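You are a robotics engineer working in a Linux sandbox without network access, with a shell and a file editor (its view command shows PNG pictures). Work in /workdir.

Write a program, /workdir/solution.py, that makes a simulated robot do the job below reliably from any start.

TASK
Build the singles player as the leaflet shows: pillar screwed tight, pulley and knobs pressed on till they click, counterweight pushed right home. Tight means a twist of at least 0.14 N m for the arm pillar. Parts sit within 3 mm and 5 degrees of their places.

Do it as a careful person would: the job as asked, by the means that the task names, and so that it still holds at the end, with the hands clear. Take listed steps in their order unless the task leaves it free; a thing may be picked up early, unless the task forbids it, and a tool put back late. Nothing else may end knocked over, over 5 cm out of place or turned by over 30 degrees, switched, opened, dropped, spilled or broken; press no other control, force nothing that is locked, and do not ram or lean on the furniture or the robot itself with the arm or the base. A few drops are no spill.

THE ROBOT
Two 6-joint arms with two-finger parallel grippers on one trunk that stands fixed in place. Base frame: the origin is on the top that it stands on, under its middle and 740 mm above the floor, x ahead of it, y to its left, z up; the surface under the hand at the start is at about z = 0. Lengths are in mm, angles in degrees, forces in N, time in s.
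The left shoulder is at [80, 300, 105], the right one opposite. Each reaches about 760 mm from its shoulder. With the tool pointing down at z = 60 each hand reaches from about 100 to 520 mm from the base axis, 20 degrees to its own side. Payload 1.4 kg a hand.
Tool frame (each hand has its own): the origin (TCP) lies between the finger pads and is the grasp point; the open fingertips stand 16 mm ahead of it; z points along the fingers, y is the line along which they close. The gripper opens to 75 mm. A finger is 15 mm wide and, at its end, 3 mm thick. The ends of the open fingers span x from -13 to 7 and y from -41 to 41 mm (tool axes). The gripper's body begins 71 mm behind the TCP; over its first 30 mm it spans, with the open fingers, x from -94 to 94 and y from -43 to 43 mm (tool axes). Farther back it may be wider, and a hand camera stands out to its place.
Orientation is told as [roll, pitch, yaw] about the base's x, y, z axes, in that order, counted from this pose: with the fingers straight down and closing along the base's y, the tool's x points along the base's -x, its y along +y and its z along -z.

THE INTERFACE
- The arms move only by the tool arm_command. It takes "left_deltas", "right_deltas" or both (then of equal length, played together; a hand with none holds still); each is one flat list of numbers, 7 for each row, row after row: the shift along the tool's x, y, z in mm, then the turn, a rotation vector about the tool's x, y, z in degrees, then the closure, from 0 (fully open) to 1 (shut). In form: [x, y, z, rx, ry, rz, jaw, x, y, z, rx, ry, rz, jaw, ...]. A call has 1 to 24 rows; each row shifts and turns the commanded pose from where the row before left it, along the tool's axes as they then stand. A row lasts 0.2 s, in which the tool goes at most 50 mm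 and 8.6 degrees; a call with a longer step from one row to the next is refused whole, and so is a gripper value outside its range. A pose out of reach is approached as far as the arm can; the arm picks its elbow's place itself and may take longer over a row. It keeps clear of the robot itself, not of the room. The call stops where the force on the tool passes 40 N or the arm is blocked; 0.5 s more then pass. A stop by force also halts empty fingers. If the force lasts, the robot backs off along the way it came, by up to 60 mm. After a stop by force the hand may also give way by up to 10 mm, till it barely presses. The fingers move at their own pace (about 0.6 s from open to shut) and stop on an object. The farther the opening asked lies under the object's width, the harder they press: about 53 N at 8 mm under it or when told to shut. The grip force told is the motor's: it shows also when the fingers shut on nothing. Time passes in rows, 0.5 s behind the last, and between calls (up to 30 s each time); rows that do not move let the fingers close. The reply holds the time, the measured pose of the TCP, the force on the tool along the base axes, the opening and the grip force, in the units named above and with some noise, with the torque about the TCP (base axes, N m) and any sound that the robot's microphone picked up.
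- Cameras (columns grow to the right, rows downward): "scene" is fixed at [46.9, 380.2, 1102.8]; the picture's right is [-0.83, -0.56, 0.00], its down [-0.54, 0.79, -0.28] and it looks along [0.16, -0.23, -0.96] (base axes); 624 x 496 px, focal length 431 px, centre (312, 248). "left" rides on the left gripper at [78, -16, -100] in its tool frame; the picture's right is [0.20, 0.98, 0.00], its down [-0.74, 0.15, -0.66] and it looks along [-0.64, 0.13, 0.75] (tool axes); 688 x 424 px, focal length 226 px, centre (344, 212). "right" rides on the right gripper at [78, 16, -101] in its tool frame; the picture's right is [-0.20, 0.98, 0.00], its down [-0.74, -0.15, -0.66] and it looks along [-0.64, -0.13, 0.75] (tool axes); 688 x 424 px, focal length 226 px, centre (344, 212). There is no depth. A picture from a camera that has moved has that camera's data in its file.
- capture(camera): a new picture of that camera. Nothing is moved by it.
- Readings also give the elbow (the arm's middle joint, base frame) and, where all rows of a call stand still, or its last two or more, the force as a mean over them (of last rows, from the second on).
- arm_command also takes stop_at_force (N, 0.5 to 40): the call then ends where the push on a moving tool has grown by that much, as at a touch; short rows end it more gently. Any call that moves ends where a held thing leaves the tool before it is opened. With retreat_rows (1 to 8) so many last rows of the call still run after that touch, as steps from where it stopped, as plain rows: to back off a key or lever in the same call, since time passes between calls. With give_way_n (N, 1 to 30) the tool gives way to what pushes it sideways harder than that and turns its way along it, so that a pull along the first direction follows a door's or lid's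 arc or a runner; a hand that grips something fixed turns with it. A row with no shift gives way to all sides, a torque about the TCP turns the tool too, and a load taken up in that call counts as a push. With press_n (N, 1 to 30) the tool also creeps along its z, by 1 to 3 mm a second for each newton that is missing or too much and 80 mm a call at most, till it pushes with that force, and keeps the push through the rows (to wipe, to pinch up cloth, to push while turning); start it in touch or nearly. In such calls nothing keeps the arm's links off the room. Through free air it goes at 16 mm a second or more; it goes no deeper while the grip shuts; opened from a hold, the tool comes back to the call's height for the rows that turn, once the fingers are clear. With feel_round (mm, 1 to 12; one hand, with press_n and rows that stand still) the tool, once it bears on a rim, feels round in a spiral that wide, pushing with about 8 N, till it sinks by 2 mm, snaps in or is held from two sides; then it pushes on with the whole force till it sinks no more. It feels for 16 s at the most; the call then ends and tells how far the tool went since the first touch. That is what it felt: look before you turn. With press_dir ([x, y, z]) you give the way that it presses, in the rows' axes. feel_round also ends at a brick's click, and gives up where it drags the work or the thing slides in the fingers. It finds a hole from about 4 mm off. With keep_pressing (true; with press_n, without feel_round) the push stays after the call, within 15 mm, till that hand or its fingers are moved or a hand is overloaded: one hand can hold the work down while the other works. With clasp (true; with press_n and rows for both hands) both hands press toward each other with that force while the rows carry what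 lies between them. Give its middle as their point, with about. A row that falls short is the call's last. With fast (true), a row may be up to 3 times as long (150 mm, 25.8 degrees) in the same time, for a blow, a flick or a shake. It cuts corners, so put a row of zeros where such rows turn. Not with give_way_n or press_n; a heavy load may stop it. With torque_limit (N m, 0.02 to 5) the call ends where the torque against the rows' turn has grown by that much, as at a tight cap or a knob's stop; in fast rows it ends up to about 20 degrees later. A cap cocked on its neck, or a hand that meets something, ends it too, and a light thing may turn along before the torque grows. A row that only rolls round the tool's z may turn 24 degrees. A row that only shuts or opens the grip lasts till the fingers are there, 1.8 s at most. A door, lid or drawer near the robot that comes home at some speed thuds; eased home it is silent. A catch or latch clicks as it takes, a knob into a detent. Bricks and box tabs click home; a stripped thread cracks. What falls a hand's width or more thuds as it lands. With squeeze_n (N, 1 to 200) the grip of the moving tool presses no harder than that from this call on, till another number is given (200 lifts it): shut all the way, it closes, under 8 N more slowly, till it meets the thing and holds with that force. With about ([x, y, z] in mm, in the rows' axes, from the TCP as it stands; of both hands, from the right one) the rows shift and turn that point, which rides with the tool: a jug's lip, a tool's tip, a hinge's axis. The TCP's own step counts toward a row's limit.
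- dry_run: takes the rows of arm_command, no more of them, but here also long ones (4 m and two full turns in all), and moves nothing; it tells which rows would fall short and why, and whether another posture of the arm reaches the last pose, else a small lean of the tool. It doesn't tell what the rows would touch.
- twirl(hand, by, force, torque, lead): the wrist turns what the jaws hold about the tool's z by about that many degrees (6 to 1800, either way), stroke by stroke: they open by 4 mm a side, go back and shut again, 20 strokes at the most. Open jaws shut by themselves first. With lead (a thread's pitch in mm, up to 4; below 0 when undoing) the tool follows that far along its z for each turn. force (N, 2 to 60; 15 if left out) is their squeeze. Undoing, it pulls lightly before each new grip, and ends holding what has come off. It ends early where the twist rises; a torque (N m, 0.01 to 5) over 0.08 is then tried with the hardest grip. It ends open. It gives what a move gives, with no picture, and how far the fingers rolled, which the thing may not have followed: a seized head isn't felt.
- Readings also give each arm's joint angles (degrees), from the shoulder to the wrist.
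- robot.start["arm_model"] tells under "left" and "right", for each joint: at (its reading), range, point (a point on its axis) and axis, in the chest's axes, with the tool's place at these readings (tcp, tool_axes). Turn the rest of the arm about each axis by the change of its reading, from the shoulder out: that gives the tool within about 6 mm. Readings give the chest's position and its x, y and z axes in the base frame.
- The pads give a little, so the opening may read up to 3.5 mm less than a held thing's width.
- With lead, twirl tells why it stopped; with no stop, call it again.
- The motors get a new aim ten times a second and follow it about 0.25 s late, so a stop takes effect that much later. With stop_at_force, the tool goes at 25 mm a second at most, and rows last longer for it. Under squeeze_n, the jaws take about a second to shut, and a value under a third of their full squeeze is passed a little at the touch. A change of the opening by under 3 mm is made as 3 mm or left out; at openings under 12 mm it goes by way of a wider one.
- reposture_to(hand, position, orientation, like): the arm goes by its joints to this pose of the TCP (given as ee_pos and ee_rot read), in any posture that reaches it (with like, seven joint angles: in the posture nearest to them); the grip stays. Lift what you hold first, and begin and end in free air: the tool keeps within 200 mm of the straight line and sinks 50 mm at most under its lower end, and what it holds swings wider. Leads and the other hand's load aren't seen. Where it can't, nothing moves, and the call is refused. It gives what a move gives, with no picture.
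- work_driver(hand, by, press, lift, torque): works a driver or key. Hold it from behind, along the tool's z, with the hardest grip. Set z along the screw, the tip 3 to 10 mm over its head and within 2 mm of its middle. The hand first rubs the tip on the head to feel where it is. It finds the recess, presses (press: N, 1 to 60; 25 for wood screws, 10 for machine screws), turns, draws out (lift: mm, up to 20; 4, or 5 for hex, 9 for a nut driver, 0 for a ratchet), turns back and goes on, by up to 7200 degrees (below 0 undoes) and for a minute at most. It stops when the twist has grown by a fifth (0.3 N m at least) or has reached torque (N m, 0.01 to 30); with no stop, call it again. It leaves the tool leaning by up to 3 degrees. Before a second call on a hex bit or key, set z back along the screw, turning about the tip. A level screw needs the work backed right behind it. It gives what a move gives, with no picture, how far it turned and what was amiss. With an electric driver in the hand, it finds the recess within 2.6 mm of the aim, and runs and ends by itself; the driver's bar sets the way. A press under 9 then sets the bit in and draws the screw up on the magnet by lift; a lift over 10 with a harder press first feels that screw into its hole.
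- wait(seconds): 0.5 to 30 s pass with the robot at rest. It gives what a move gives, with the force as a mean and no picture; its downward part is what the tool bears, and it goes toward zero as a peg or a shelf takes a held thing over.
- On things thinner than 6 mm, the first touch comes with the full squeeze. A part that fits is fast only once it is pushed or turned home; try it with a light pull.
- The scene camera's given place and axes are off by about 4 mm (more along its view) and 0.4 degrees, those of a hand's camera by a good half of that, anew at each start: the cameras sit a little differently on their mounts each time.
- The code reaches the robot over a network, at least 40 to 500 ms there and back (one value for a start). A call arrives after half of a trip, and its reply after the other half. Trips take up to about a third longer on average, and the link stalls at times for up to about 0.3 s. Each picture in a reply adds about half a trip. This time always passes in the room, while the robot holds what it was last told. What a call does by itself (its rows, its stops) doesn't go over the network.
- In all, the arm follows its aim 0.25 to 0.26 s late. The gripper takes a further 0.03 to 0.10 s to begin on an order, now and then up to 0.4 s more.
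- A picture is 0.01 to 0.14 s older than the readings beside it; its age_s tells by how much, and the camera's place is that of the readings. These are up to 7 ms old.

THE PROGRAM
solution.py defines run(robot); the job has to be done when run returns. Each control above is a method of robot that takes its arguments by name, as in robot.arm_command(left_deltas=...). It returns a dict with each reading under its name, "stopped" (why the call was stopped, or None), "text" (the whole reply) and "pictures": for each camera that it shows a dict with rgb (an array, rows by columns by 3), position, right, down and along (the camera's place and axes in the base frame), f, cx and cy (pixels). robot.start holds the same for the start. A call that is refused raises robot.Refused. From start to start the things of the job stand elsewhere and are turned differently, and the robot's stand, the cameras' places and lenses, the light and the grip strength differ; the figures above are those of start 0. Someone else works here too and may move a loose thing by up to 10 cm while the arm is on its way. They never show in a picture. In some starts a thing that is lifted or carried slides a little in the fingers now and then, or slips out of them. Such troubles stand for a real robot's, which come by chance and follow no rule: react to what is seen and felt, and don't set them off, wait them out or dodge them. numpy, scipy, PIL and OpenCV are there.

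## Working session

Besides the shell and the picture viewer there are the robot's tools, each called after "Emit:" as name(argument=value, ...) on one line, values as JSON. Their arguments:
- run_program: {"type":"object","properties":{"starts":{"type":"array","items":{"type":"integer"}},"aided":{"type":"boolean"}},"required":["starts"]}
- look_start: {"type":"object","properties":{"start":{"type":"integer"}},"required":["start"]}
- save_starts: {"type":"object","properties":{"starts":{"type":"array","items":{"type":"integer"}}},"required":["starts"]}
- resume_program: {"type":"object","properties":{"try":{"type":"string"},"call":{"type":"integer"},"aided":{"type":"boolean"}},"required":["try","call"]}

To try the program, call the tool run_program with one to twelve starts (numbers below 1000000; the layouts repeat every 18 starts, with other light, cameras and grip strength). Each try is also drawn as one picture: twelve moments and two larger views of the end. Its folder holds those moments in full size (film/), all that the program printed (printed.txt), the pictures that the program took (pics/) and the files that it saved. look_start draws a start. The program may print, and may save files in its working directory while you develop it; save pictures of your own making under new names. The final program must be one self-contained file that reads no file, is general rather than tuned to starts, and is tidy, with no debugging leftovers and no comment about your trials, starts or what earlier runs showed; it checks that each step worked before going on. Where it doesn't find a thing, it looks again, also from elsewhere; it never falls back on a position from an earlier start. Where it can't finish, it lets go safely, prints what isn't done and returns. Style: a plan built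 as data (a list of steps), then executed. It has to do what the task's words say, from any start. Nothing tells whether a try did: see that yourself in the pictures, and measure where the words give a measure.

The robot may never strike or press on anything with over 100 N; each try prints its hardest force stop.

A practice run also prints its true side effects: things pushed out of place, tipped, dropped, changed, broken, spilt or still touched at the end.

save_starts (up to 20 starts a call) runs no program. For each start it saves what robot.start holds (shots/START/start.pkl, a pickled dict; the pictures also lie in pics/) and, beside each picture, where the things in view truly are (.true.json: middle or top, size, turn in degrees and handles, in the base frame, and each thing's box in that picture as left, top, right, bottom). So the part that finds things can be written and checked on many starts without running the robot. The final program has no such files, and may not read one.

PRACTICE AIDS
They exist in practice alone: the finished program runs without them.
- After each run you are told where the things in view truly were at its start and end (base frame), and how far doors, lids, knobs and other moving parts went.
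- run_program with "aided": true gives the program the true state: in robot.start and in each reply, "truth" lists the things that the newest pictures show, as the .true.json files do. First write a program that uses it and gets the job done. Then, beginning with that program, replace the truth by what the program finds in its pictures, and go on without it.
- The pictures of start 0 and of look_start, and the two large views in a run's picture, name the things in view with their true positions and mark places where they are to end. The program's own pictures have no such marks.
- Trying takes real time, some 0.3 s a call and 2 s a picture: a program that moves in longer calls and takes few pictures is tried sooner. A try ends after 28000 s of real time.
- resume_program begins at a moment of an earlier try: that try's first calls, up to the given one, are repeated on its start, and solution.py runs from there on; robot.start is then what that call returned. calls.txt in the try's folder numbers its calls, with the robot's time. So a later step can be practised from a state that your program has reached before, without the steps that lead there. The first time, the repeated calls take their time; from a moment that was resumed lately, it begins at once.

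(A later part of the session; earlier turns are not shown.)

```bash
cd /workdir && cat src/e_cell.py
```

```text
# ---------------------------------------------------------------- the work cell: what stands where, and ways through it

FLAT = (12, 12, .01, .01, .01, 3)       # the spread for a thing that lies level at a known height
GROUND = ('table', 'blue')
Sighting = namedtuple('Sighting', 'view name pose weight support')


def joint_path(arm, stations, step, swing):
    """Joint angles from station to station, slowing down at each."""
    path = []
    for a, b in zip(stations, stations[1:]):
        points = np.array([arm.frames(a + (b - a) * t)[-1][:3, 3] for t in np.linspace(0, 1, 4)])
        n = int(max(norm(np.diff(points, axis=0)).sum() / step, norm(b - a) / swing)) + 2
        t = np.arange(1, n + 1) / n
        path += list(a + (b - a) * (t - .12 * np.sin(2 * np.pi * t))[:, None])
    return path


def raised(arm, q, lift):
    """A posture like q with the hand higher; it draws in and tips outward as the joints demand."""
    foot, _, _, wrist, _ = arm.frames(q)
    out, _, up = unmove(foot, wrist[:3, 3]) + (-20, 0, lift)
    angles = arm.elbow(min(out, np.sqrt(max(500 ** 2 - up ** 2, 0))), up) if lift else None
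    return q if angles is None else np.clip(np.r_[q[0], angles, q[1:4].sum() - angles.sum(), q[4:]], LOW + 2, HIGH - 2)


class Cell:
    def __init__(self, robot):
        self.robot = robot
        self.arms = [Arm(robot, 'left'), Arm(robot, 'right')]
        self.mat = self.plinth = self.leaflet = None
        self.loose = {}         # where the parts lie that are not built in
        self.built = []         # the steps that are done
        self.views = []

    def other(self, arm):
        return self.arms[arm is self.arms[0]]

    def assembly(self):
        return [solid for step in self.built for solid in placed(step.part.solids, self.plinth @ step.seat)]

    def fixtures(self):
        return [*placed(PLINTH, self.plinth), *self.assembly(), *placed(CRADLE, self.mat),
                *placed(LEAFLET, self.leaflet), *STAND]

    def things(self, but=None):
        """The solids of all that stands on the mat and the table."""
        return self.fixtures() + [solid for part, X in self.loose.items() if part is not but
                                  for solid in placed(part.solids, X)]

    def on_mat(self, points):
        """How far inside the mat's edge these points lie."""
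        beyond = abs(unmove(self.mat, points)[..., :2]) - MAT[0].posts[0]
        return MAT[0].rounded - norm(np.maximum(beyond, 0)) - np.minimum(beyond.max(-1), 0)

    def ground(self, points):
        """The height of what a thing would rest on, at or under these points."""
        spots = np.asarray(points) * (1, 1, 0)
        return np.select([PLINTH[0].moved(self.plinth).gap(spots + 30 * UP) < 0,
                          CRADLE[0].moved(self.mat).gap(spots + 10 * UP) < 0, self.on_mat(spots) > 0],
                         [PLINTH_TOP, CRADLE_BED, MAT_TOP])

    def laid(self, part, attitude, spot):
        """The part's pose if it rests in that attitude with its middle over the spot."""
        X = shift(*spot[:2] - part.middle(attitude)[:2]) @ attitude
        return shift(z=float(self.ground(part.middle(X))) - part.lowest(X)) @ X

    def lies_flat(self, part, X, margin):
        """Whether the part keeps that far from the mat's edge."""
        inside = self.on_mat(dots_of(placed(part.solids, X)))
        return inside.min() > margin or inside.max() < -margin

    def obstacles(self, arm, but=None, parked=False):
        hand, links = self.other(arm).body(PARKED if parked else None)
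        return Obstacles([TABLE, *placed(MAT, self.mat), *self.things(but), *hand, *links])

    def room(self, arm, q, obstacles, enough, load=(), width=None):
        """The least gap between the arm, with what it holds, and all else."""
        hand, links = arm.body(q, width)
        movers = hand + placed(load, arm.tool(q))
        least = obstacles.room(movers + links[1:], enough)
        return least if least < 0 else Obstacles(links[:2]).room(movers, least)

    def route(self, arm, goal, load=(), margin=14.):
        """Stations in joint space that lead to the goal clear of everything."""
        obstacles, ends = self.obstacles(arm), (arm.q, goal)
        spots = [arm.tool(q)[:3, 3] for q in ends]
        snug = [self.room(arm, q, obstacles, margin, load) - 1.5 for q in ends]

        def free(stations, margin):
            path = joint_path(arm, stations, 9, 2.5)
            for i in np.argsort(np.arange(len(path)) % 5, kind='stable'):
                at = arm.tool(path[i])[:3, 3]
                need = min(margin, *(gap + max(0, norm(at - spot) - 35) / 4 for gap, spot in zip(snug, spots)))
                if self.room(arm, path[i], obstacles, need, load) < need:
                    return False
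            return not any(arm.cramped(q) for q in path[::3]) or arm.allows(path, len(path) - 2)

        def arches():
            for lift in (0, 20, 45, 80, 130, 190):
                top = max(spot[2] for spot in spots) + lift
                for lifts in ((lift, lift), [top - spot[2] for spot in spots]):
                    yield [arm.q, *(raised(arm, q, up) for q, up in zip(ends, lifts) if up > 1), goal]

        def detours():
            random = np.random.default_rng(0)
            for _ in range(60):
                first, last = (raised(arm, q, random.uniform(20, 200)) for q in ends)
                between = np.r_[(first[0] + last[0]) / 2, PARKED[1:]] + random.normal(size=6) * (15, 15, 20, 15, 20, 50)
                yield [arm.q, first, np.clip(between, LOW + 3, HIGH - 3), last, goal]

        for ways, share in ((arches, 1), (arches, .6), (detours, .6), (arches, .3), (detours, .3)):
            for stations in ways():
                if free(stations, margin * share):
                    return stations
        raise Trouble(f'the {arm.name} arm finds no free way')

    def travel(self, arm, goal, load=(), margin=14.):
        if not arm.drive(joint_path(arm, self.route(arm, goal, load, margin), 36, 7)):
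            raise Trouble(f'the {arm.name} arm was stopped on its way')

    def park(self, arm):
        if abs(arm.q - PARKED).max() > 3:
            self.travel(arm, PARKED)

    def look(self, arm):
        view = arm.look(sum(self.other(arm).body(), []))
        self.views.append(view)
        return view

    def overview(self):
        view = View(self.robot.capture(camera='scene')['pictures']['scene'])
        view.screens = [solid for arm in self.arms for solid in sum(arm.body(), [])]
        return view

    # Finding the big things

    def find_flat(self, views, solids, against, z, spread, turns):
        """Where a big thing of one colour lies, from the patch of that colour."""
        proofs = [(view.eye, *view.evidence(solids[0].colour, against, 7)) for view in views]
        spots = np.vstack([eye + (far - eye)[votes > 0] * ((z - eye[2]) / (far[votes > 0, 2:] - eye[2]))
                           for eye, far, votes in proofs])
        if len(spots) < 20:
            raise Trouble(f'nothing {solids[0].colour} is in sight')

        def score(v):
            solid = solids[0].moved(shift(v[0], v[1], z) @ rz(v[2]))
            return sum(votes[solid.hides(eye, far)].sum() for eye, far, votes in proofs)

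        x, y, yaw = max((best_of(score, (*np.median(spots, axis=0)[:2], yaw), spread) for yaw in turns), key=score)
        return shift(x, y, z) @ rz(yaw)

    def find_leaflet(self, views):
        proofs = [(view.eye, *view.evidence('white', GROUND + ('black',), 9)) for view in views]

        def pose(v):
            return levelled(self.mat, 0) @ shift(183 + np.clip(v[0], -25, 25), v[1]) @ rz(np.clip(v[2], -5, 5))

        def score(v):
            solid = LEAFLET[0].moved(pose(v))
            return sum(votes[solid.hides(eye, far)].sum() for eye, far, votes in proofs)

        self.leaflet = pose(best_of(score, (0, 0, 0), (5, 70, 1)))

    def get_bearings(self):
        """Lifts the arms, looks about, and finds the mat, the plinth and the leaflet roughly."""
        for arm in self.arms:
            arm.drive(joint_path(arm, [arm.q, raised(arm, arm.q, 90), np.r_[arm.q[0], PARKED[1:]]], 36, 7))
        for azimuth in (35, -5, PARKED[0]):
            for arm in self.arms:
                arm.drive(joint_path(arm, [arm.q, np.r_[azimuth, PARKED[1:]]], 36, 7))
                self.look(arm)
        views = [*self.views, self.overview()]
        self.mat = self.find_flat(views, MAT, ['table'], MAT_TOP, (25, 70, 4), (0,))
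        self.plinth = self.find_flat(views, PLINTH, GROUND, PLINTH_TOP, (30, 30, 20), (0, 60, 120))
        self.find_leaflet(views)

    # Calibration

    def lookouts(self, arm):
        """Many postures that keep the hand high, each with its camera's pose."""
        random, found = np.random.default_rng(arm.side + 1), []
        for q in random.uniform((-110, -45, 50, 25, 50, -112), (110, 45, 130, 85, 130, 112), (9000, 6)):
            tool = arm.tool(q)
            camera = tool @ arm.mount
            if 140 < tool[2, 3] < 300 and tool[2, 2] < -.65 and camera[2, 2] < -.45 and camera[2, 3] > 200:
                found.append((q, camera))
        return found

    @staticmethod
    def in_frame(camera, points):
        """Which points a hand's camera at that pose has in its picture, past the gripper."""
        p = unmove(camera, points)
        across, down = abs(p[..., 0]) / np.maximum(p[..., 2], 1), p[..., 1] / np.maximum(p[..., 2], 1)
        return (across < 1.4) & (abs(down) < .86) & ((down < -.15) | (across > .9))

    def calibration_postures(self, arm, count):
        """Postures as unlike as can be that all show the plinth from nearby."""
        corners = move(self.plinth, [(x, y, 0) for x in (-125, 0, 125) for y in (-100, 0, 100)])
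        rated = sorted(self.lookouts(arm), key=lambda pair: norm(pair[1][:3, 3] - self.plinth[:3, 3])
                       - 45 * self.in_frame(pair[1], corners).sum())
        obstacles = self.obstacles(arm, parked=True)
        pool = np.array(list(itertools.islice(
            (q for q, _ in rated if self.room(arm, q, obstacles, 45) >= 45), 150)))
        chosen = [pool[0]]
        while len(chosen) < count:
            apart = [norm((pool - q) / (1.5, 1, 1, 1, 1, 3)) for q in chosen]
            chosen.append(pool[np.argmax(np.min(apart, axis=0))])
        return sorted(chosen, key=lambda q: q[5])

    def sighting(self, view, name, rough):
        """The plinth's or the mat's pose in a picture's own frame, with the weight that it deserves."""
        solids, X = {'plinth': (PLINTH, self.plinth), 'mat': (MAT, self.mat)}[name]
        screens = placed(PLINTH[:1] * (name == 'mat'), self.plinth) + placed(LEAFLET, self.leaflet) + STAND
        if rough:
            far, votes = view.evidence('brown', GROUND, 9)

            def tried(v, X=X):
                return view.T @ twist(np.r_[0, 0, 0, v[:3]]) @ inv(view.T) @ shift(*v[3:5]) @ X @ rz(v[5])

            usual = np.array([3, 3, 3, 12, 12, 4])
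            X = tried(best_of(lambda v: votes[solids[0].moved(tried(v)).hides(view.eye, far)].sum()
                              - np.square(v / usual).sum(), 0 * usual, usual))
        spread = (12, 12, 12, 2, 2, 2) if rough else (5, 5, 5, 1, 1, 1)
        seen = fit([view], solids, X, spread, view.T, screens=screens)
        scatter = np.linalg.inv(seen.info + 1e-5 * np.eye(6)) + np.diag(np.repeat((.5, .15), 3) ** 2)
        return Sighting(view, name, inv(view.T) @ seen.pose, np.linalg.cholesky(np.linalg.inv(scatter)).T,
                        seen.support * (seen.count > 60))

    def adjust(self, sightings):
        """Finds the arms' errors and the plinth's and mat's places that explain the sightings best."""
        sightings = [seen for seen in sightings if seen.support > .45]
        if len({seen.view.arm for seen in sightings}) < 2:
            raise Trouble('the plinth was not seen well enough')

        def unpack(x):
            return ({arm: x[14 * i:14 * i + 14] for i, arm in enumerate(self.arms)},
                    {'plinth': shift(*x[28:30], PLINTH_TOP) @ rz(x[30]), 'mat': shift(*x[31:33], MAT_TOP) @ rz(x[33])})

        def misses(x):
            errors, marks = unpack(x)
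            out = [weight @ untwist(inv(view.arm.tool(view.q, errors[view.arm]) @ view.arm.mount)
                                    @ marks[name] @ inv(pose)) for view, name, pose, weight, _ in sightings]
            out = [miss / np.sqrt(1 + norm(miss) / 6) for miss in out]
            for arm in self.arms:
                drift = arm.tool(arm.home, errors[arm]) - arm.frames(arm.home)[-1]
                out += [(errors[arm] - USUAL_ERRORS) / ERROR_SPREAD, drift[:3, 3] / 4]
            return np.concatenate(out)

        start = np.concatenate([*(arm.errors for arm in self.arms),
                                *((X[0, 3], X[1, 3], heading(X[:, 0])) for X in (self.plinth, self.mat))])
        errors, marks = unpack(least_squares(misses, start, x_scale='jac', ftol=1e-4).x)
        self.plinth, self.mat = marks['plinth'], marks['mat']
        for arm in self.arms:
            arm.errors = errors[arm]
        for view in self.views:
            view.arm.aim_view(view)

    def calibrate(self):
        for arm in self.arms:
            for q in self.calibration_postures(arm, 6):
                self.travel(arm, q, margin=40)
                self.look(arm)
            self.travel(arm, PARKED, margin=40)
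        self.work_out_errors()

    def work_out_errors(self):
        for arm in self.arms:
            arm.find_mount([view for view in self.views if view.arm is arm])
        for view in self.views:
            view.arm.aim_view(view)
        either_way = []
        for self.plinth in (self.plinth, self.plinth @ rz(180)):
            either_way.append((self.plinth, [self.sighting(view, 'plinth', True) for view in self.views]))
        self.plinth, sightings = max(either_way, key=lambda way: sum(seen.support for seen in way[1]))
        self.adjust(sightings)
        self.mat = self.find_flat(self.views[::2], MAT, ['table'], MAT_TOP, (25, 70, 4), (0,))
        self.mat = fit(self.views[::2], MAT, self.mat, FLAT, screens=self.things()).pose
        self.find_leaflet(self.views)
        for _ in range(2):
            self.adjust([self.sighting(view, name, False) for view in self.views for name in ('plinth', 'mat')])
```

```bash
cd /workdir && cat src/f_find.py src/g_plan.py
```

```text
# ---------------------------------------------------------------- finding the loose parts

SEARCH_ORDER = [PLATTER, TONE_ARM, HUB, ADAPTER, IDLER, BEARING, VOLUME_KNOB, SPEED_KNOB, PULLEY, WEIGHT, REST, PILLAR]


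class Chart:
    """The colours that the pictures agree on, on a grid at two heights over the ground."""
    PITCH, LEVELS = 2.5, (4., 12.)

    def __init__(self, cell, views, spots):
        self.corner = spots.min(0)[:2] - 110
        counts = ((np.ptp(spots, axis=0)[:2] + 220) / self.PITCH).astype(int)
        flat = self.corner + self.PITCH * np.moveaxis(np.indices(counts), 0, -1)
        floor = np.dstack([flat, cell.ground(np.dstack([flat, 0 * flat[..., 0]]))])
        self.points = np.array([floor + level * UP for level in self.LEVELS])
        points, screens = self.points.reshape(-1, 3), cell.fixtures()
        votes = np.zeros((len(points), len(NAMES)), np.float32)
        on_table = (abs(points[:, 1] - cell.mat[1, 3]) < TABLE_END) & (points[:, 0] > -55)
        for view in views:
            near = np.flatnonzero(on_table & (norm(points - view.eye) < 600))
            near = near[view.sees(points[near], screens)]
            u, v = view.pixels(points[near]).round().astype(int).T
            votes[near, view.names[v, u]] += np.square(300 / norm(points[near] - view.eye))
        self.shares = (votes @ LIKENESS / (votes.sum(1, keepdims=True) + .1)).reshape(*self.points.shape[:3], -1)

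    def blank(self, solids):
        """Wipes out what these solids account for."""
        for solid in solids:
            near = norm(self.points - move(solid.at, solid.middle)) < solid.radius + 4
            near[near] = solid.gap(self.points[near]) < 4
            self.shares[near] = 0

    def pattern(self, part, attitude):
        """Points in and round the part, as rows of x, y, level, colour and weight."""
        solids = placed(part.solids, shift(*-part.middle(attitude)[:2], -part.lowest(attitude)) @ attitude)
        reach = norm(dots_of(solids)[:, :2]).max() + 8
        grid = np.array(list(itertools.product(*[np.arange(-reach, reach, 2.)] * 2, self.LEVELS)))
        gaps = np.array([solid.gap(grid) for solid in solids])
        colours = np.array([NAMES.index(solid.colour) for solid in solids])[gaps.argmin(0)]
        inside, rows = gaps.min(0) < -1, []
        present = np.unique(colours[inside])
        for colour, (where, weight) in itertools.product(present, ((inside, 1), (abs(gaps.min(0) - 5.5) < 2, -.7))):
            points = np.random.default_rng(0).permutation(grid[where & (colours == colour)])[:90]
            rows += [(x, y, self.LEVELS.index(z), colour, weight / len(points) / len(present)) for x, y, z in points]
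        return np.array(rows)

    def guesses(self, part, count):
        """The likeliest places of the part, each with its score and the attitudes to try there."""
        share = self.shares[..., NAMES.index(part.solids[0].colour)].max(0)
        share = cv2.GaussianBlur(share, (0, 0), .35 * part.solids[0].radius / self.PITCH)
        best = np.argsort(-share, axis=None)[:6000]
        cells = np.array(np.unravel_index(best, share.shape)).T
        tried, scores = [], []
        for attitude in part.attitudes():
            rows = self.pattern(part, attitude)
            level, colour = rows[:, 2:4].T.astype(int)
            for yaw in range(0, 360, 5 if part.folds else 15 if abs(attitude[2, 2]) < .5 else 360):
                at = cells[:, None] + np.round(rows[:, :2] @ rz(-yaw)[:2, :2] / self.PITCH).astype(int)
                i, j = np.moveaxis(np.clip(at, 0, np.array(share.shape) - 1), -1, 0)
                tried.append(rz(yaw) @ attitude)
                scores.append(self.shares[level, i, j, colour] @ rows[:, 4])
        scores, tried, found = np.array(scores), np.array(tried), []
        while len(found) < count and scores.max() > .04:
            top = scores.max()
            here = norm(cells - cells[scores.max(0).argmax()]) * self.PITCH < 14
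            local, options = scores[:, here], []
            while len(options) < 5 and local.max() > .6 * top:
                k, i = np.unravel_index(local.argmax(), local.shape)
                options.append((self.corner + self.PITCH * cells[here][i], tried[k]))
                local[[np.trace(inv(tried[k]) @ other) > 3.4 for other in tried]] = 0
            found.append((top, options))
            scores[:, here] = 0
        return found


class Finder(Cell):
    def open_spots(self):
        """A grid over the table, where a part might lie."""
        spots = np.array(list(itertools.product(range(-50, 560, 30), range(-570, 571, 30), [0.])))
        spots += np.c_[0 * spots[:, 0], self.mat[1, 3] + 0 * spots[:, 0], 0 * spots[:, 0]]
        spots[:, 2] = self.ground(spots) + 10
        return spots[np.min([solid.gap(spots) for solid in self.fixtures()], axis=0) > 6]

    def clearness(self, arm, q, spots):
        """How well the arm's camera shows each spot from that posture, from 0 to 1."""
        camera = arm.tool(q) @ arm.mount
        rays = unmove(camera, spots)
        steep = (camera[2, 3] - spots[:, 2]) / norm(rays)
        worth = self.in_frame(camera, spots) * np.minimum(330 / norm(rays) * np.minimum(steep + .3, 1), 1) ** 3
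        seen = np.flatnonzero(worth > .1)
        for solid in [*placed(PLINTH[:1], self.plinth), *STAND[:3], *arm.body(q)[1][:2], self.other(arm).body(PARKED)[1][0]]:
            worth[seen] *= ~solid.hides(camera[:3, 3], spots[seen], 8)
        return worth

    def survey(self, spots, known=()):
        """Takes pictures till each spot has been seen well from two places, counting the known ones."""
        lack = 1.3 - sum(self.clearness(view.arm, view.q, spots) for view in known) * np.ones(len(spots))
        offers = [(arm, q, self.clearness(arm, q, spots)) for arm in self.arms for q, _ in self.lookouts(arm)]
        obstacles, chosen = {arm: self.obstacles(arm, parked=True) for arm in self.arms}, []
        while len(chosen) < 14:
            gains = [np.minimum(worth, np.maximum(lack, 0)) @ np.maximum(lack, 0) for _, _, worth in offers]
            if max(gains) < min(1.5, len(spots) / 20):
                break
            arm, q, worth = offers.pop(np.argmax(gains))
            if self.room(arm, q, obstacles[arm], 45) >= 45 and not arm.cramped(q):
                chosen.append((arm, q))
                lack -= worth
        views = []
        for arm in self.arms:
            for q in sorted((q for own, q in chosen if own is arm), key=lambda q: q[0]):
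                self.park(self.other(arm))
                self.travel(arm, q, margin=40)
                views.append(self.look(arm))
        return views

    def settled(self, views, part, X, rounds):
        """The part's best fit near X, lying flat or leaning off the mat's edge, and the merit of that fit."""
        middle, level = part.middle(X), (6, 6, 1.5, .05, .05, 6)
        starts = [(X, level)]
        over, radius = -self.on_mat(middle), part.width(0) / 2
        if -5 < over < radius + 3 and not part.folds:
            inward = heading([self.on_mat(middle + way) - self.on_mat(middle - way) for way in np.eye(3)[:2]])
            tip = rz(inward) @ ry(-np.degrees(np.arctan2(MAT_TOP, radius + max(over, 0)))) @ rz(-inward)
            Y = shift(*middle) @ tip @ shift(*-middle) @ X
            starts.append((shift(z=-part.lowest(Y)) @ Y, (6, 6, 2, 6, 6, 6)))
        fits = [fit(views, part.solids, Y, spread, rounds=rounds, screens=self.things(part), swell=.015)
                for Y, spread in starts]
        merits = [f.support * (f.count > 40) - .04 * leans - .03 * (X[2, 2] < .5) for leans, f in enumerate(fits)]
        return fits[np.argmax(merits)].pose, max(merits)

    def locate(self, parts, views, spots):
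        """Finds these parts in the pictures, the large ones first. Gives those that are not to be seen."""
        chart, missing = Chart(self, views, spots), []
        for part in parts:
            self.loose.pop(part, None)
        chart.blank([solid for part, X in self.loose.items() for solid in placed(part.solids, X)])
        for part in sorted(parts, key=SEARCH_ORDER.index):
            results, guesses = [], chart.guesses(part, 5)
            for colour, options in guesses:
                if colour > .5 * guesses[0][0]:
                    middle = part.middle(self.laid(part, options[0][1], options[0][0]))[None]
                    showing = [view for view in views if view.sees(middle, self.things())[0]]
                    nearest = sorted(showing, key=lambda view: norm(view.eye - middle[0]))[:4]
                    for spot, attitude in options:
                        X, merit = self.settled(nearest, part, self.laid(part, attitude, spot), COARSE[2:6])
                        results.append((merit + .3 * colour, merit, X, colour))
            results.sort(key=lambda result: -result[0])
            self.note('found', part, results=results)
            if results and results[0][1] > .33:
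                self.loose[part] = results[0][2]
                chart.blank(placed(part.solids, results[0][2]))
            else:
                missing.append(part)
        return missing


# ---------------------------------------------------------------- planning grips and the way of a part to its seat

SLACK = 11.         # how much wider than a part the fingers stand as they come and go
HOVER = 42.         # how far above its grip the hand stops to look at a part
AFAR = (0, 90, 75, 90, 0)       # a posture, but for its azimuth, with the hand well away from the robot
STEEPEST = np.cos(np.radians(54))


def bite(part, lean):
    """The tool's pose on a part, leaning so from its axis: as deep as what lies under the part allows."""
    low, high = part.band
    for height, depth in itertools.product((.5, .6, .7, .8), np.arange(5, 14.1, .5)):
        G = shift(z=low + (high - low) * (height if abs(lean) < 90 else 1 - height)) @ ry(lean + 180) @ shift(z=-depth)
        tips = move(G, FINGER)
        if ((abs(lean) > 60 or tips[:, 2].min() > low + 1.7) and (abs(lean) < 120 or tips[:, 2].max() < high - 1.7)
                and (not 35 < abs(lean) < 145 or (-np.sign(lean) * tips[:, 0]).max() < part.width(0) / 2 - part.spare)):
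            return G
    return None


def squared(part, X):
    """The pose of a round part, turned about its axis so that its y is level."""
    return X if part.folds or abs(X[2, 2]) > .9999 else X @ rz(heading(X[2, :2]))


@dataclass
class Hold:
    """One way for an arm to have a part at some pose."""
    arm: Arm
    pose: np.ndarray    # the part's
    grip: np.ndarray    # the tool's, in the part's frame
    width: float
    cost: float

    @property
    def tool(self):
        return self.pose @ self.grip


class Planner:
    """Finds the next carry for a step: to the seat if that can be done, else to where the part can be taken anew."""

    def __init__(self, cell, step, shunned=()):
        self.cell, self.step, self.part, self.shunned = cell, step, step.part, shunned
        self.obstacles = {arm: cell.obstacles(arm, self.part, parked=True) for arm in cell.arms}
        bites = ((lean, bite(self.part, lean)) for lean in np.arange(-172.5, 180.1, 7.5))
        self.bites = {lean: G for lean, G in bites if G is not None}
        self.known = {}

    def fits(self, hold, way, reach):
        """Whether the hand is clear there, and can come along `way` from as far as `reach`."""
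        arm, own = hold.arm, Obstacles(placed(self.part.solids, hold.pose))
        postures = []
        for back in (0, reach, reach / 2):
            q = arm.solve(shift(*way * back) @ hold.tool, 2.5 if back == 0 else 1.5)
            if q is None:
                return False
            hand, links = arm.body(q, hold.width + SLACK)
            if (self.obstacles[arm].room(hand[:2], 1., 1.) < 1. or own.room(hand, 2., 2.) < 2.
                    or self.obstacles[arm].room(hand[2:], 5., 5.) < 5. or self.obstacles[arm].room(links[1:], 8., 8.) < 8.
                    or Obstacles(links[:2]).room(hand, 6., 6.) < 6.):
                return False
            postures.append(q)
        there, above, between = postures
        stations = [arm.q, np.r_[arm.q[0], AFAR], np.r_[above[0], AFAR], raised(arm, above, 60)]
        return not any(arm.cramped(q) for q in postures) or arm.allows(
            [*(q for a, b in zip(stations, stations[1:]) for q in np.linspace(a, b, 5)[1:]), above, between, there], 3)

    def holds(self, poses, way=UP, reach=HOVER, leans=None):
        """The best hold of each kind on the part, for any of the poses (each comes with a cost)."""
        part, kinds = self.part, {}
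        for (X, extra), side in itertools.product(poses, part.sides or np.arange(0, 360, 15)):
            for lean in leans or self.bites:
                grip = rz(side) @ self.bites[lean]
                T = X @ grip
                if T[2, 2] > -STEEPEST or abs(T[2, 1]) > .6:
                    continue
                for arm in self.cell.arms:
                    q = arm.solve(T, 2.5) if norm(T[:2, 3] - (60, 300 * arm.side)) < 680 else None
                    if q is not None:
                        cost = (extra + np.exp(-np.minimum(q - LOW, HIGH - q) / 7).sum() + 2 * abs(T[2, 1])
                                + 2 * (T[2, 0] + .15) ** 2 + np.exp((30 - q[2]) / 8)
                                + sum(3 for bad in self.shunned if norm(untwist(inv(bad) @ T)) < 25))
                        kind = arm.name, lean, side if part.folds else None
                        kinds.setdefault(kind, []).append(Hold(arm, X, grip, part.width(side), cost))
        best = {kind: next((hold for hold in sorted(holds, key=lambda h: h.cost) if self.fits(hold, way, reach)), None)
                for kind, holds in kinds.items()}
        return {kind: hold for kind, hold in best.items() if hold}

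    def seatings(self):
        step, seat = self.step, self.cell.plinth @ self.step.seat
        poses = [(seat @ rz(360 * k / self.part.folds), 0) for k in range(self.part.folds)] or [(seat, 0)]
        return self.holds(poses, seat[:3, 2], step.travel + 10)

    def strokes(self):
        """The holds, 10 degrees apart, of the longest clockwise stroke round the part in its seat."""
        seat, width, best = self.cell.plinth @ self.step.seat, self.part.width(0), (-1e9, [])
        for arm, lean in itertools.product(self.cell.arms, np.arange(-45, 46, 7.5)):
            holds = [Hold(arm, seat, rz(-side) @ self.bites[lean], width, 0) for side in range(0, 360, 10)]
            fitting = [arm.solve(hold.tool, 5) is not None and self.fits(hold, UP, 24) for hold in holds]
            for first in np.flatnonzero(fitting):
                n = next(n for n in range(12) if n == 11 or not fitting[(first + n) % 36])
                stroke = (holds * 2)[first:first + n]
                swing = abs(np.diff([arm.solve(hold.tool) for hold in stroke], axis=0)).sum(0)
                best = max(best, (n - abs(lean) / 10 - swing[:5].sum() / 100, stroke), key=lambda pair: pair[0])
        if len(best[1]) < 3:
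            raise Trouble(f'no hand has room to turn the {self.part.name}')
        return best[1]

    def takings(self, X):
        key = X.tobytes()
            self.known[key] = self.holds([(squared(self.part, X), 0)])

    def puttings(self, X):
        """Like takings; a round part may also be let go a little short of upright."""
        holds = dict(self.takings(X))
        if X[2, 2] > .99 and not self.part.folds:
            leans = [lean for lean in self.bites if 40 < abs(lean) < 70]
            poses = [(X @ rz(yaw) @ ry(tilt), 1 + tilt / 8) for yaw in range(0, 360, 45) for tilt in (8, 16)]
            poses = [(shift(z=self.part.lowest(X) - self.part.lowest(Y)) @ Y, cost) for Y, cost in poses]
            holds = {**self.holds(poses, leans=leans), **holds}
        return holds

    def rests(self, start, lying):
        """Free places to put the part down, the handiest first."""
        cell, part = self.cell, self.part
        feet = np.array([(60, 300), (60, -300)])
        near = [feet[np.argmin(norm(feet - X[:2, 3]))] for X in (start, cell.plinth @ self.step.seat)]
        spots = np.array(list(itertools.product(range(100, 460, 30), range(-600, 601, 30))), float)
        spots = spots[abs(spots[:, 1] - cell.mat[1, 3]) < TABLE_END - 60]
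        awkward = sum(np.square((norm(spots - foot) - 320) / 60) for foot in near) + norm(spots - start[:2, 3]) / 200
        things, used = Obstacles(cell.things(part)), []
        yaws = range(0, 360, 45) if lying or part.folds else (0,)
        for spot in spots[np.argsort(awkward)]:
            if len(used) < 10 and all(norm(spot - other) > 50 for other in used):
                poses = [cell.laid(part, rz(yaw) @ ry(90 * lying), spot) for yaw in yaws]
                poses = [X for X in poses if cell.lies_flat(part, X, 10) and things.room(placed(part.solids, X), 28) >= 28]
                used += [spot] * bool(poses)
                yield from poses

    @staticmethod
    def match(takings, puttings):
        kinds = [kind for kind in takings if kind in puttings]
        return min(((takings[k], puttings[k]) for k in kinds), key=lambda p: p[0].cost + p[1].cost, default=None)

    def next_carry(self, X):
        """The holds at which to take the part and to let it go, and whether that is in its seat."""
        seatings, takings = self.seatings(), self.takings(X)
        if not seatings or not takings:
            raise Trouble(f'no hand can get at the {self.part.name} or at its seat')
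        direct = self.match(takings, seatings)
        if direct:
            return *direct, True
        sideways, good = self.step.how == 'push', []
        for Y in self.rests(X, sideways):
            if self.match(self.takings(Y), seatings):
                good.append(self.puttings(Y) if X[2, 2] < .5 else self.takings(Y))
                carry = self.match(takings, good[-1])
                if carry:
                    return *carry, False
        fallback = None
        for Y in self.rests(X, X[2, 2] < .5):
            carry = self.match(takings, self.takings(Y))
            fallback = fallback or carry
            if carry and any(self.match(self.takings(Y), onward) for onward in good):
                return *carry, False
        if not fallback:
            raise Trouble(f'there is no way to bring the {self.part.name} to its seat')
        return *fallback, False
```

```bash
cd /workdir && cat src/h_job.py; cat dev/hook.py dev/x3.py dev/opt.py
```

```text
# ---------------------------------------------------------------- taking parts and fitting them

def lined_up(part, X, goal):
    """Of all the poses in which the part would look as at `goal`, the one nearest to X."""
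    if part.two_faced and X[:3, 2] @ goal[:3, 2] < 0:
        goal = goal @ shift(z=2 * part.solids[0].middle[2]) @ rx(180)
    M = inv(goal) @ X
    yaw = heading((M[0, 0] + M[1, 1], M[1, 0] - M[0, 1]))
    return goal @ rz(np.round(yaw * part.folds / 360) * 360 / part.folds if part.folds else yaw)


class Builder(Finder):
    def __init__(self, robot):
        super().__init__(robot)
        self.held = None        # the hold that an arm has on a part now

    def reach(self, arm, T, load=()):
        q = arm.solve(T, .5)
        if q is None:
            raise Trouble(f'the {arm.name} arm cannot reach there')
        self.park(self.other(arm))
        self.travel(arm, q, load)

    def withdraw(self, arm, height=HOVER):
        """Lifts the hand straight up, as far as it can."""
        for share in (1, .7, .4):
            path = arm.straight(shift(z=height * share) @ arm.tool(), step=12)
            if path:
                return arm.drive(path)

    def pick(self, part, hold):
        arm = hold.arm
        arm.jaw = min(OPEN, hold.width + SLACK)
        self.reach(arm, shift(z=HOVER) @ hold.tool)
        X = lined_up(part, hold.pose, self.study(self.look(arm), part))
        if norm(X[:3, 3] - hold.pose[:3, 3]) > 14:
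            self.loose[part] = X
            return False
        self.note('pick', part, X=X, planned=hold.pose)
        goal = X @ hold.grip
        arm.glide(shift(z=12) @ goal, 12)
        arm.glide(goal, 5)
        arm.settle(goal, 1.3)
        self.note('grip', part, miss=untwist(inv(goal) @ arm.tool()))
        grip = inv(X) @ arm.tool()
        arm.grip(0)
        self.note('width', part, w=arm.width - hold.width)
        if not -5 < arm.width - hold.width < 2.5:
            raise Trouble(f'the {part.name} is not rightly between the fingers')
        del self.loose[part]
        self.held = Hold(arm, X, hold.grip @ shift(*untwist(inv(hold.grip) @ grip)[:3] * (1, 0, 1)), hold.width, 0)
        self.taken = self.held.grip
        self.withdraw(arm)
        self.inspect(self.look(arm), part)
        return True

    def inspect(self, view, part, screens=()):
        """Measures how the part sits in the fingers."""
        held = self.held
        T = held.arm.tool(view.q)
        seen = fit([view], part.solids, T @ inv(self.taken), (3, 1, 3, .1, .1, .1), T, screens=screens)
        free = fit([view], part.solids, seen.pose, (5, 5, 5, 2, 8, 2), T, COARSE[1:], screens=screens)
        tilt = untwist(inv(T) @ free.pose @ self.taken)[3:]
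        self.note('held', part, change=untwist(inv(T) @ seen.pose @ self.taken)[:3], tilt=tilt, support=seen.support, fs=free.support)
        if norm(tilt) > 5 and free.support > seen.support + .03:
            seen = free
        held.grip = inv(seen.pose) @ T
        return seen

    def load(self, part):
        return placed(part.solids, inv(self.held.grip))

    def aim_for(self, part, X):
        """The tool's pose that brings the held part to X, or to a pose as good."""
        arm, grip = self.held.arm, self.held.grip
        return lined_up(part, arm.tool() @ inv(grip), X) @ grip

    def let_go(self):
        arm, width, self.held = self.held.arm, self.held.width, None
        arm.grip(width + SLACK)
        self.withdraw(arm)

    def put_down(self, part, hold):
        arm = hold.arm
        self.reach(arm, shift(z=HOVER) @ hold.tool, self.load(part))
        self.inspect(self.look(arm), part)
        goal = self.aim_for(part, hold.pose)
        arm.glide(shift(z=6) @ goal, 12)
        arm.settle(shift(z=6) @ goal, 1.5)
        arm.push(goal, -UP, 3, 3)
        arm.ease()
        self.note('put', part, miss=untwist(inv(goal) @ arm.tool()))
        X = arm.tool() @ inv(self.held.grip)
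        self.loose[part] = self.laid(part, levelled(X, 0) if X[2, 2] > .9 else X, part.middle(X))
        self.let_go()
        self.loose[part] = self.study(self.look(arm), part)

    def sight_plinth(self, view, step, screens):
        """The plinth's pose as this picture tells it, most exactly about the step's seat."""
        model = PLINTH + placed(self.assembly(), inv(self.plinth))
        about = self.plinth @ shift(*step.seat[:3, 3])
        seen = fit([view], model, self.plinth, (5, 5, 4, 1, 1, 1.5), about, screens=screens)
        self.note('plinth', step.part, change=untwist(inv(about) @ seen.pose @ inv(self.plinth) @ about), support=seen.support)
        if seen.support < .4:
            raise Trouble('the plinth is not where it was')
        return seen.pose

    def sight_seat(self, step):
        arm, part = self.held.arm, step.part
        view = self.look(arm)
        self.inspect(view, part)
        return self.sight_plinth(view, step, placed(self.load(part), arm.tool())) @ step.seat

    def offer(self, step, hold, again):
        """Brings the part to just short of where it first touches. Gives the tool's pose for the part's seat."""
        arm, part = hold.arm, step.part
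        if not again:
            self.reach(arm, hold.pose @ shift(z=step.travel + 10) @ hold.grip, self.load(part))
        for gap in (5, 2.5):
            seat = self.sight_seat(step)
            goal = self.aim_for(part, seat)
            near = shift(*seat[:3, 2] * (step.travel + gap)) @ goal
            arm.glide(near, 6)
        arm.settle(near, .8)
        self.note('offer', part, miss=untwist(inv(near) @ arm.tool()))
        return goal, seat[:3, 2]

    def enter(self, step, goal, way):
        """Lets the part find its post or socket under a light push. Gives how far it stays short of its seat."""
        arm, part = self.held.arm, step.part
        short = arm.push(goal, -way, 4)
        self.note('enter', part, short=short, miss=untwist(inv(goal) @ arm.tool()), f=arm.force, T=1)
        if short > step.travel - 3.5:
            arm.ease()
            arm.send([arm.aim] * 3, press_n=8, press_dir=(-way @ arm.tool()[:3, :3]).tolist(), feel_round=4)
            arm.recentre()
            short = arm.push(goal, -way, 4)
            self.note('felt', part, short=short, miss=untwist(inv(goal) @ arm.tool()), f=arm.force, T=1)
        return short

    def insert(self, step, hold):
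        arm, part = hold.arm, step.part
        for attempt in range(4):
            goal, way = self.offer(step, hold, attempt)
            short = self.enter(step, goal, way)
            if short < step.travel - 3.5:
                break
            arm.ease()
            arm.glide(shift(*way * 6) @ arm.tool(), 4, 0 * way)
        else:
            raise Trouble('no entry')
        if step.how != 'screw' and (step.how != 'slip' or short > 1.5):
            short = arm.push(goal, -way, 28, 9 if step.how == 'click' else 2)
            self.note('pressed', part, short=short, miss=untwist(inv(goal) @ arm.tool()), f=arm.force, snap=arm.snapped, T=1)
        arm.ease()
        seat = self.sight_seat(step); self.note('SEATED', part, off=untwist(inv(seat) @ arm.tool() @ inv(self.held.grip)), T=1)
        self.let_go()

    def screw(self, step):
        part = step.part
        stroke = Planner(self, step).strokes()
        arm, grips = stroke[0].arm, [hold.grip for hold in stroke]
        self.note('stroke', part, n=len(grips), lean=angle_between(stroke[0].tool[:3, 2], -UP), q0=arm.solve(stroke[0].tool), q1=arm.solve(stroke[-1].tool))
        arm.jaw = stroke[0].width + SLACK
        self.reach(arm, shift(z=24) @ stroke[0].tool)
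        seat = self.sight_plinth(self.look(arm), step, placed(part.solids, self.plinth @ step.seat)) @ step.seat
        seat = shift(z=3) @ seat
        arc = [arm.solve(seat @ grips[0] @ inv(grips[0]) @ rz(-a) @ grips[0], .3) for a in range(0, 10 * len(grips) - 9, 5)]
        arm.glide(seat @ grips[0], 6)
        for n in range(30):
            arm.settle(seat @ grips[0], 1.5)
            arm.grip(0, squeeze_n=10)
            done = arm.drive(arc[1:], arm.strain_for(-3 * UP), torque_limit=.12)
            self.look(arm)
            self.note('turned', part, w=arm.width, tq=arm.torque * 100, f=arm.force, left=untwist(inv(seat @ grips[-1]) @ arm.tool()), T=2)
            if not done:
                break
            arm.ease()
            arm.grip(stroke[0].width + 8)
            arm.drive(arc[-2::-1])
        self.experiment(step, arm, seat, grips, arc)
        arm.grip(stroke[0].width + SLACK, squeeze_n=200)
        self.withdraw(arm)
        return arm

    def check(self, step, arm):
        view = self.look(arm)
        plinth = self.sight_plinth(view, step, placed(step.part.solids, self.plinth @ step.seat))
        seat = plinth @ step.seat
        screens = placed(PLINTH[:1] + placed(self.assembly(), inv(self.plinth)), plinth)
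        seen = fit([view], step.part.solids, seat, (1, 1, 5, 1, 1, 3), seat)
        self.note('check', step.part, off=untwist(inv(seat) @ seen.pose), support=seen.support, n=seen.count)

    def carry_out(self, step):
        part = step.part
        for _ in range(6):
            take, put, final = Planner(self, step).next_carry(self.loose[part])
            if not self.pick(part, take):
                continue
            if final:
                self.insert(step, put)
                self.check(step, self.screw(step) if step.how == 'screw' else put.arm)
                self.built.append(step)
                return
            self.put_down(part, put)
        raise Trouble('too many carries')


# ======== development hook
import pickle as _pk, time as _time
np.set_printoptions(suppress=True, precision=2, linewidth=200)
_LOG = []
def say(*a, end='\n', **k):
    t = ' '.join(map(str, a)) + end; _LOG.append(t)
    if ECHO: print(t, end='')
    else: open('log.txt', 'a').write(t)
ECHO = not __import__('os').path.exists('solution.py') or __name__ in ('solution', 'solh', '__main__')
class Spy:
    def __init__(s, robot):
        s.r = robot; s.start = robot.start; s.Refused = robot.Refused; s.log = []; s.cks = {}; s.n0 = 0; s.truth = {}; s.last = robot.start; s.t0 = _time.time()
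        s.note(robot.start)
    @property
    def n(s): return s.n0 + len(s.log)
    def checkpoint(s, c):
        arms = [{k: copy.deepcopy(v) for k, v in a.__dict__.items() if k not in ('robot', 'camera_body')} for a in c.arms]
        s.cks[s.n] = dict(arms=arms, mat=c.mat, plinth=c.plinth, leaflet=c.leaflet, loose={p.name: X for p, X in c.loose.items()}, built=len(c.built), truth=copy.deepcopy(s.truth))
        say(f'== checkpoint {s.n}: built {len(c.built)}')
    def restore(s, folder, n, cls):
        ck = _pk.load(open(folder + '/data.pkl', 'rb'))['cks'][n]; s.n0 = n
        c = cls.__new__(cls); st = s.start; s.start = _pk.load(open('/workdir/shots/0/start.pkl', 'rb')); c.__init__(s); s.start = st
        for a, d in zip(c.arms, ck['arms']): a.__dict__.update(d)
        c.mat, c.plinth, c.leaflet, c.built = ck['mat'], ck['plinth'], ck['leaflet'], PLAN[:ck['built']]
        c.loose = {p: ck['loose'][p.name] for p in PARTS if p.name in ck['loose']}; s.truth = ck['truth']
        if 't' not in s.last: s.last = dict(t=0)
        return c
    def note(s, r):
        for t in r.get('truth') or []: s.truth[t['name']] = t
    def __getattr__(s, name):
        def call(**k):
            r = getattr(s.r, name)(**k); s.note(r)
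            if 't' in r: s.last = r
            s.log.append((name, k, {a: b for a, b in r.items() if a != 'pictures'}, {c: {a: b for a, b in p.items() if a != 'rgb'} for c, p in r.get('pictures', {}).items()}))
            extra = [l for l in r['text'].split('\n') if not re.match(r'(t:|left_|right_|chest|left joints|right joints|stops so far)', l)]
            if r['stopped']: extra.append('STOPPED ' + r['stopped'][:90])
            if extra and name not in ('capture', 'dry_run'): say(f'   [{s.n}]', name, *[f'{a}={b}' for a, b in k.items() if 'deltas' not in a and a != 'press_dir'], ':', ' | '.join(extra))
            return r
        return call
    def save(s, **more):
        _pk.dump(dict(log=s.log, cks=s.cks, n0=s.n0, start={a: b for a, b in s.start.items() if a != 'pictures'}, **more), open('data.pkl', 'wb'))
        print('calls', len(s.log), 'pictures', sum(l[0] == 'capture' for l in s.log), 'wall', round(_time.time() - s.t0), 'cpu', round(_time.process_time()), 'sim', s.last['t'])
def true_pose(part, t, cell):
    c = np.array(t['centre'], float); R = rz(t['yaw'])
    if t['tilt'] > 60: R = R @ (rx(-90) if part is WEIGHT else ry(-90))
    elif t['tilt'] > 3:
        g = np.array([cell.on_mat(c + d) - cell.on_mat(c - d) for d in np.eye(3)[:2]]); R = rz(heading(g)) @ ry(-t['tilt'])
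    P = dots_of(part.solids)
    return shift(*c) @ R @ shift(*-(P.min(0) + P.max(0)) / 2)
def true_fix(c, T):
    t = T['walnut plinth']; c.plinth = shift(*t['centre'][:2], PLINTH_TOP) @ rz(t['yaw'])
    t = T['counterweight']; t = T.get('blue work mat', dict(centre=[t['centre'][0], t['centre'][1] + 275])); c.mat = shift(*t['centre'][:2], MAT_TOP)
    t = T.get('singles player leaflet', dict(centre=[t['centre'][0] + 280, t['centre'][1]], yaw=-90)); c.leaflet = shift(*t['centre'][:2]) @ rz(t['yaw'] + 90) @ shift(-96)
class Replay:
    """Gives back the replies of an earlier try."""
    class Refused(Exception): pass
    def __init__(s, folder, n=0):
        import glob
        d = _pk.load(open(folder + '/data.pkl', 'rb')); s.log = d['log']; s.i = n - d['n0']; s.folder = folder
        files = sorted(glob.glob(folder + '/pics/*.png'), key=lambda f: int(f.split('/')[-1].split('_')[0]))
        s.start = dict(d['start'], pictures={})
        for f in files:
            if f.split('/')[-1].startswith('000_'):
                import json; s.start['pictures'][f.split('_')[-1][:-4]] = dict({k: np.array(v) for k, v in json.load(open(f[:-3] + 'json')).items()}, rgb=cv2.imread(f)[..., ::-1].copy())
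        shots = [i for i, l in enumerate(s.log) if l[0] == 'capture']
        s.files = dict(zip(shots, files[len(files) - len(shots):]))
    def __getattr__(s, name):
        def call(**k):
            if s.i >= len(s.log): raise SystemExit('end of log')
            n, _, r, pics = s.log[s.i]
            if n != name: raise SystemExit(f'diverged at {s.i}: {name} for {n}')
            r = dict(r, pictures={c: dict(p, rgb=cv2.imread(s.files[s.i])[..., ::-1].copy()) for c, p in pics.items()}); s.i += 1
            return r
        return call
def _note(self, what, part, T=0, **k):
    o = []
    for a, b in k.items():
        if isinstance(b, np.ndarray) and b.shape == (4, 4): b = np.r_[part.middle(b), angle_between(b[:3, 2], UP)]
        o.append(f'{a}={b}' if isinstance(b, (bool, str, np.bool_)) else f'{a}={np.round(b, 1 if np.ndim(b) else 2)}')
    t = self.robot.truth.get(part.name, {})
    tr = ''
    if (T or what in ('pick', 'check', 'held', 'offer')) and t:
        p = self.robot.truth['walnut plinth']; P = shift(*p['centre'][:2], PLINTH_TOP) @ rz(p['yaw'])
        seat = P @ PLAN[PARTS.index(part)].seat; D = dots_of(part.solids)
        rel = np.array(t['centre']) - move(seat, (D.min(0) + D.max(0)) / 2)
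        tr = f" TRUE {t['centre'] if what == 'pick' or norm(rel) > 70 else 'rel' + str(rel.round(1))} yaw {t['yaw']} tilt {t['tilt']}"
        if what == 'check' or T == 2: tr += f" ft {t['foot_top_z']} plinth {p['centre']} {p['yaw']}"
    say(f'[{self.robot.n} t{self.robot.last["t"]:.0f}]', part.name.split()[-1], what, *o, tr, flush=True)
Builder.note = _note
Arm.trace = lambda self, short, force: say(f'({short:.0f}|{force:.0f}|{norm(self.force):.0f})', end='')
def _study(self, view, part):
    X = self.loose[part]
    tilted = 3 < angle_between(X[:3, 2], UP) < 60
    f = fit([view], part.solids, X, (8, 8, 4, *((5, 5) if tilted else (.05, .05)), 5), screens=self.things(part))
    self.note('study', part, support=f.support, n=f.count, change=part.middle(f.pose) - part.middle(X))
    self.views = self.views[-3:]
    if f.support < .45:
        t = self.robot.truth[part.name]; Y = true_pose(part, t, self); say('MOVED?', t)
        Y = Y if 3 < t['tilt'] < 60 or part is WEIGHT else self.laid(part, Y, part.middle(Y))
        if norm(part.middle(Y) - part.middle(X)) > 14: return Y
        return fit([view], part.solids, Y, (8, 8, 4, .1, .1, 5), screens=self.things(part)).pose
    return f.pose
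Builder.study = _study
def _experiment(self, step, arm, seat, grips, arc):
    part = step.part
    for squeeze in (10, 20, 200):
        arm.ease(); arm.grip(26 + 8); arm.drive([q for q in arc[::-1] if norm(q - arc[0]) < norm(arm.q - arc[0])]); arm.settle(seat @ grips[0], 1.5)
        arm.grip(0, squeeze_n=squeeze); self.note('squeeze', part, s=squeeze, w=arm.width)
        G = inv(seat) @ arm.tool(); base = arm.joints(arm.aim) - arm.q
        for a in np.arange(2, 25, 2):
            q = arm.solve(seat @ rz(-a) @ G, .3)
            arm.send([arm.frames(q + base)[-1]] * 2); self.look(arm)
            M = inv(seat) @ arm.tool() @ inv(G)
            tz = arm.torque[2] + np.cross(arm.tool()[:3, 3] - seat[:3, 3], arm.force)[2] / 1000
            self.note('exp', part, a=a, got=-heading(M[:, 0]), tz=tz, lead=arm.joints(arm.aim) - arm.q, T=2)
            if 'crack' in arm.heard: return
Builder.experiment = _experiment
STEPS = None
RESUME = None
def run(robot):
    spy = Spy(robot)
    try:
        if RESUME: c = spy.restore(*RESUME, Builder)
        else:
            c = Builder(spy); c.get_bearings(); c.calibrate()
            T = spy.truth; p = T['walnut plinth']; G = c.plinth @ inv(shift(*p['centre'][:2], PLINTH_TOP) @ rz(p['yaw']))
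            say('gauge', untwist(inv(c.plinth) @ G @ c.plinth), [a.errors for a in c.arms])
            for part in [p for p in PARTS if p.name in T]:
                X = G @ true_pose(part, T[part.name], c)
                c.loose[part] = X if 3 < T[part.name]['tilt'] < 60 or part is WEIGHT else c.laid(part, X, part.middle(X))
        globals()['CELL'] = c
        for step in [PLAN[i] for i in STEPS] if STEPS else PLAN[len(c.built):]:
            spy.checkpoint(c)
            try: c.carry_out(step)
            except Trouble as e:
                print('TROUBLE', e); spy.checkpoint(c); break
        else:
            for a in c.arms: c.park(a)
    finally:
        if not isinstance(robot, Replay): spy.save()

STEPS = [6,7,8,9,10,11]
```

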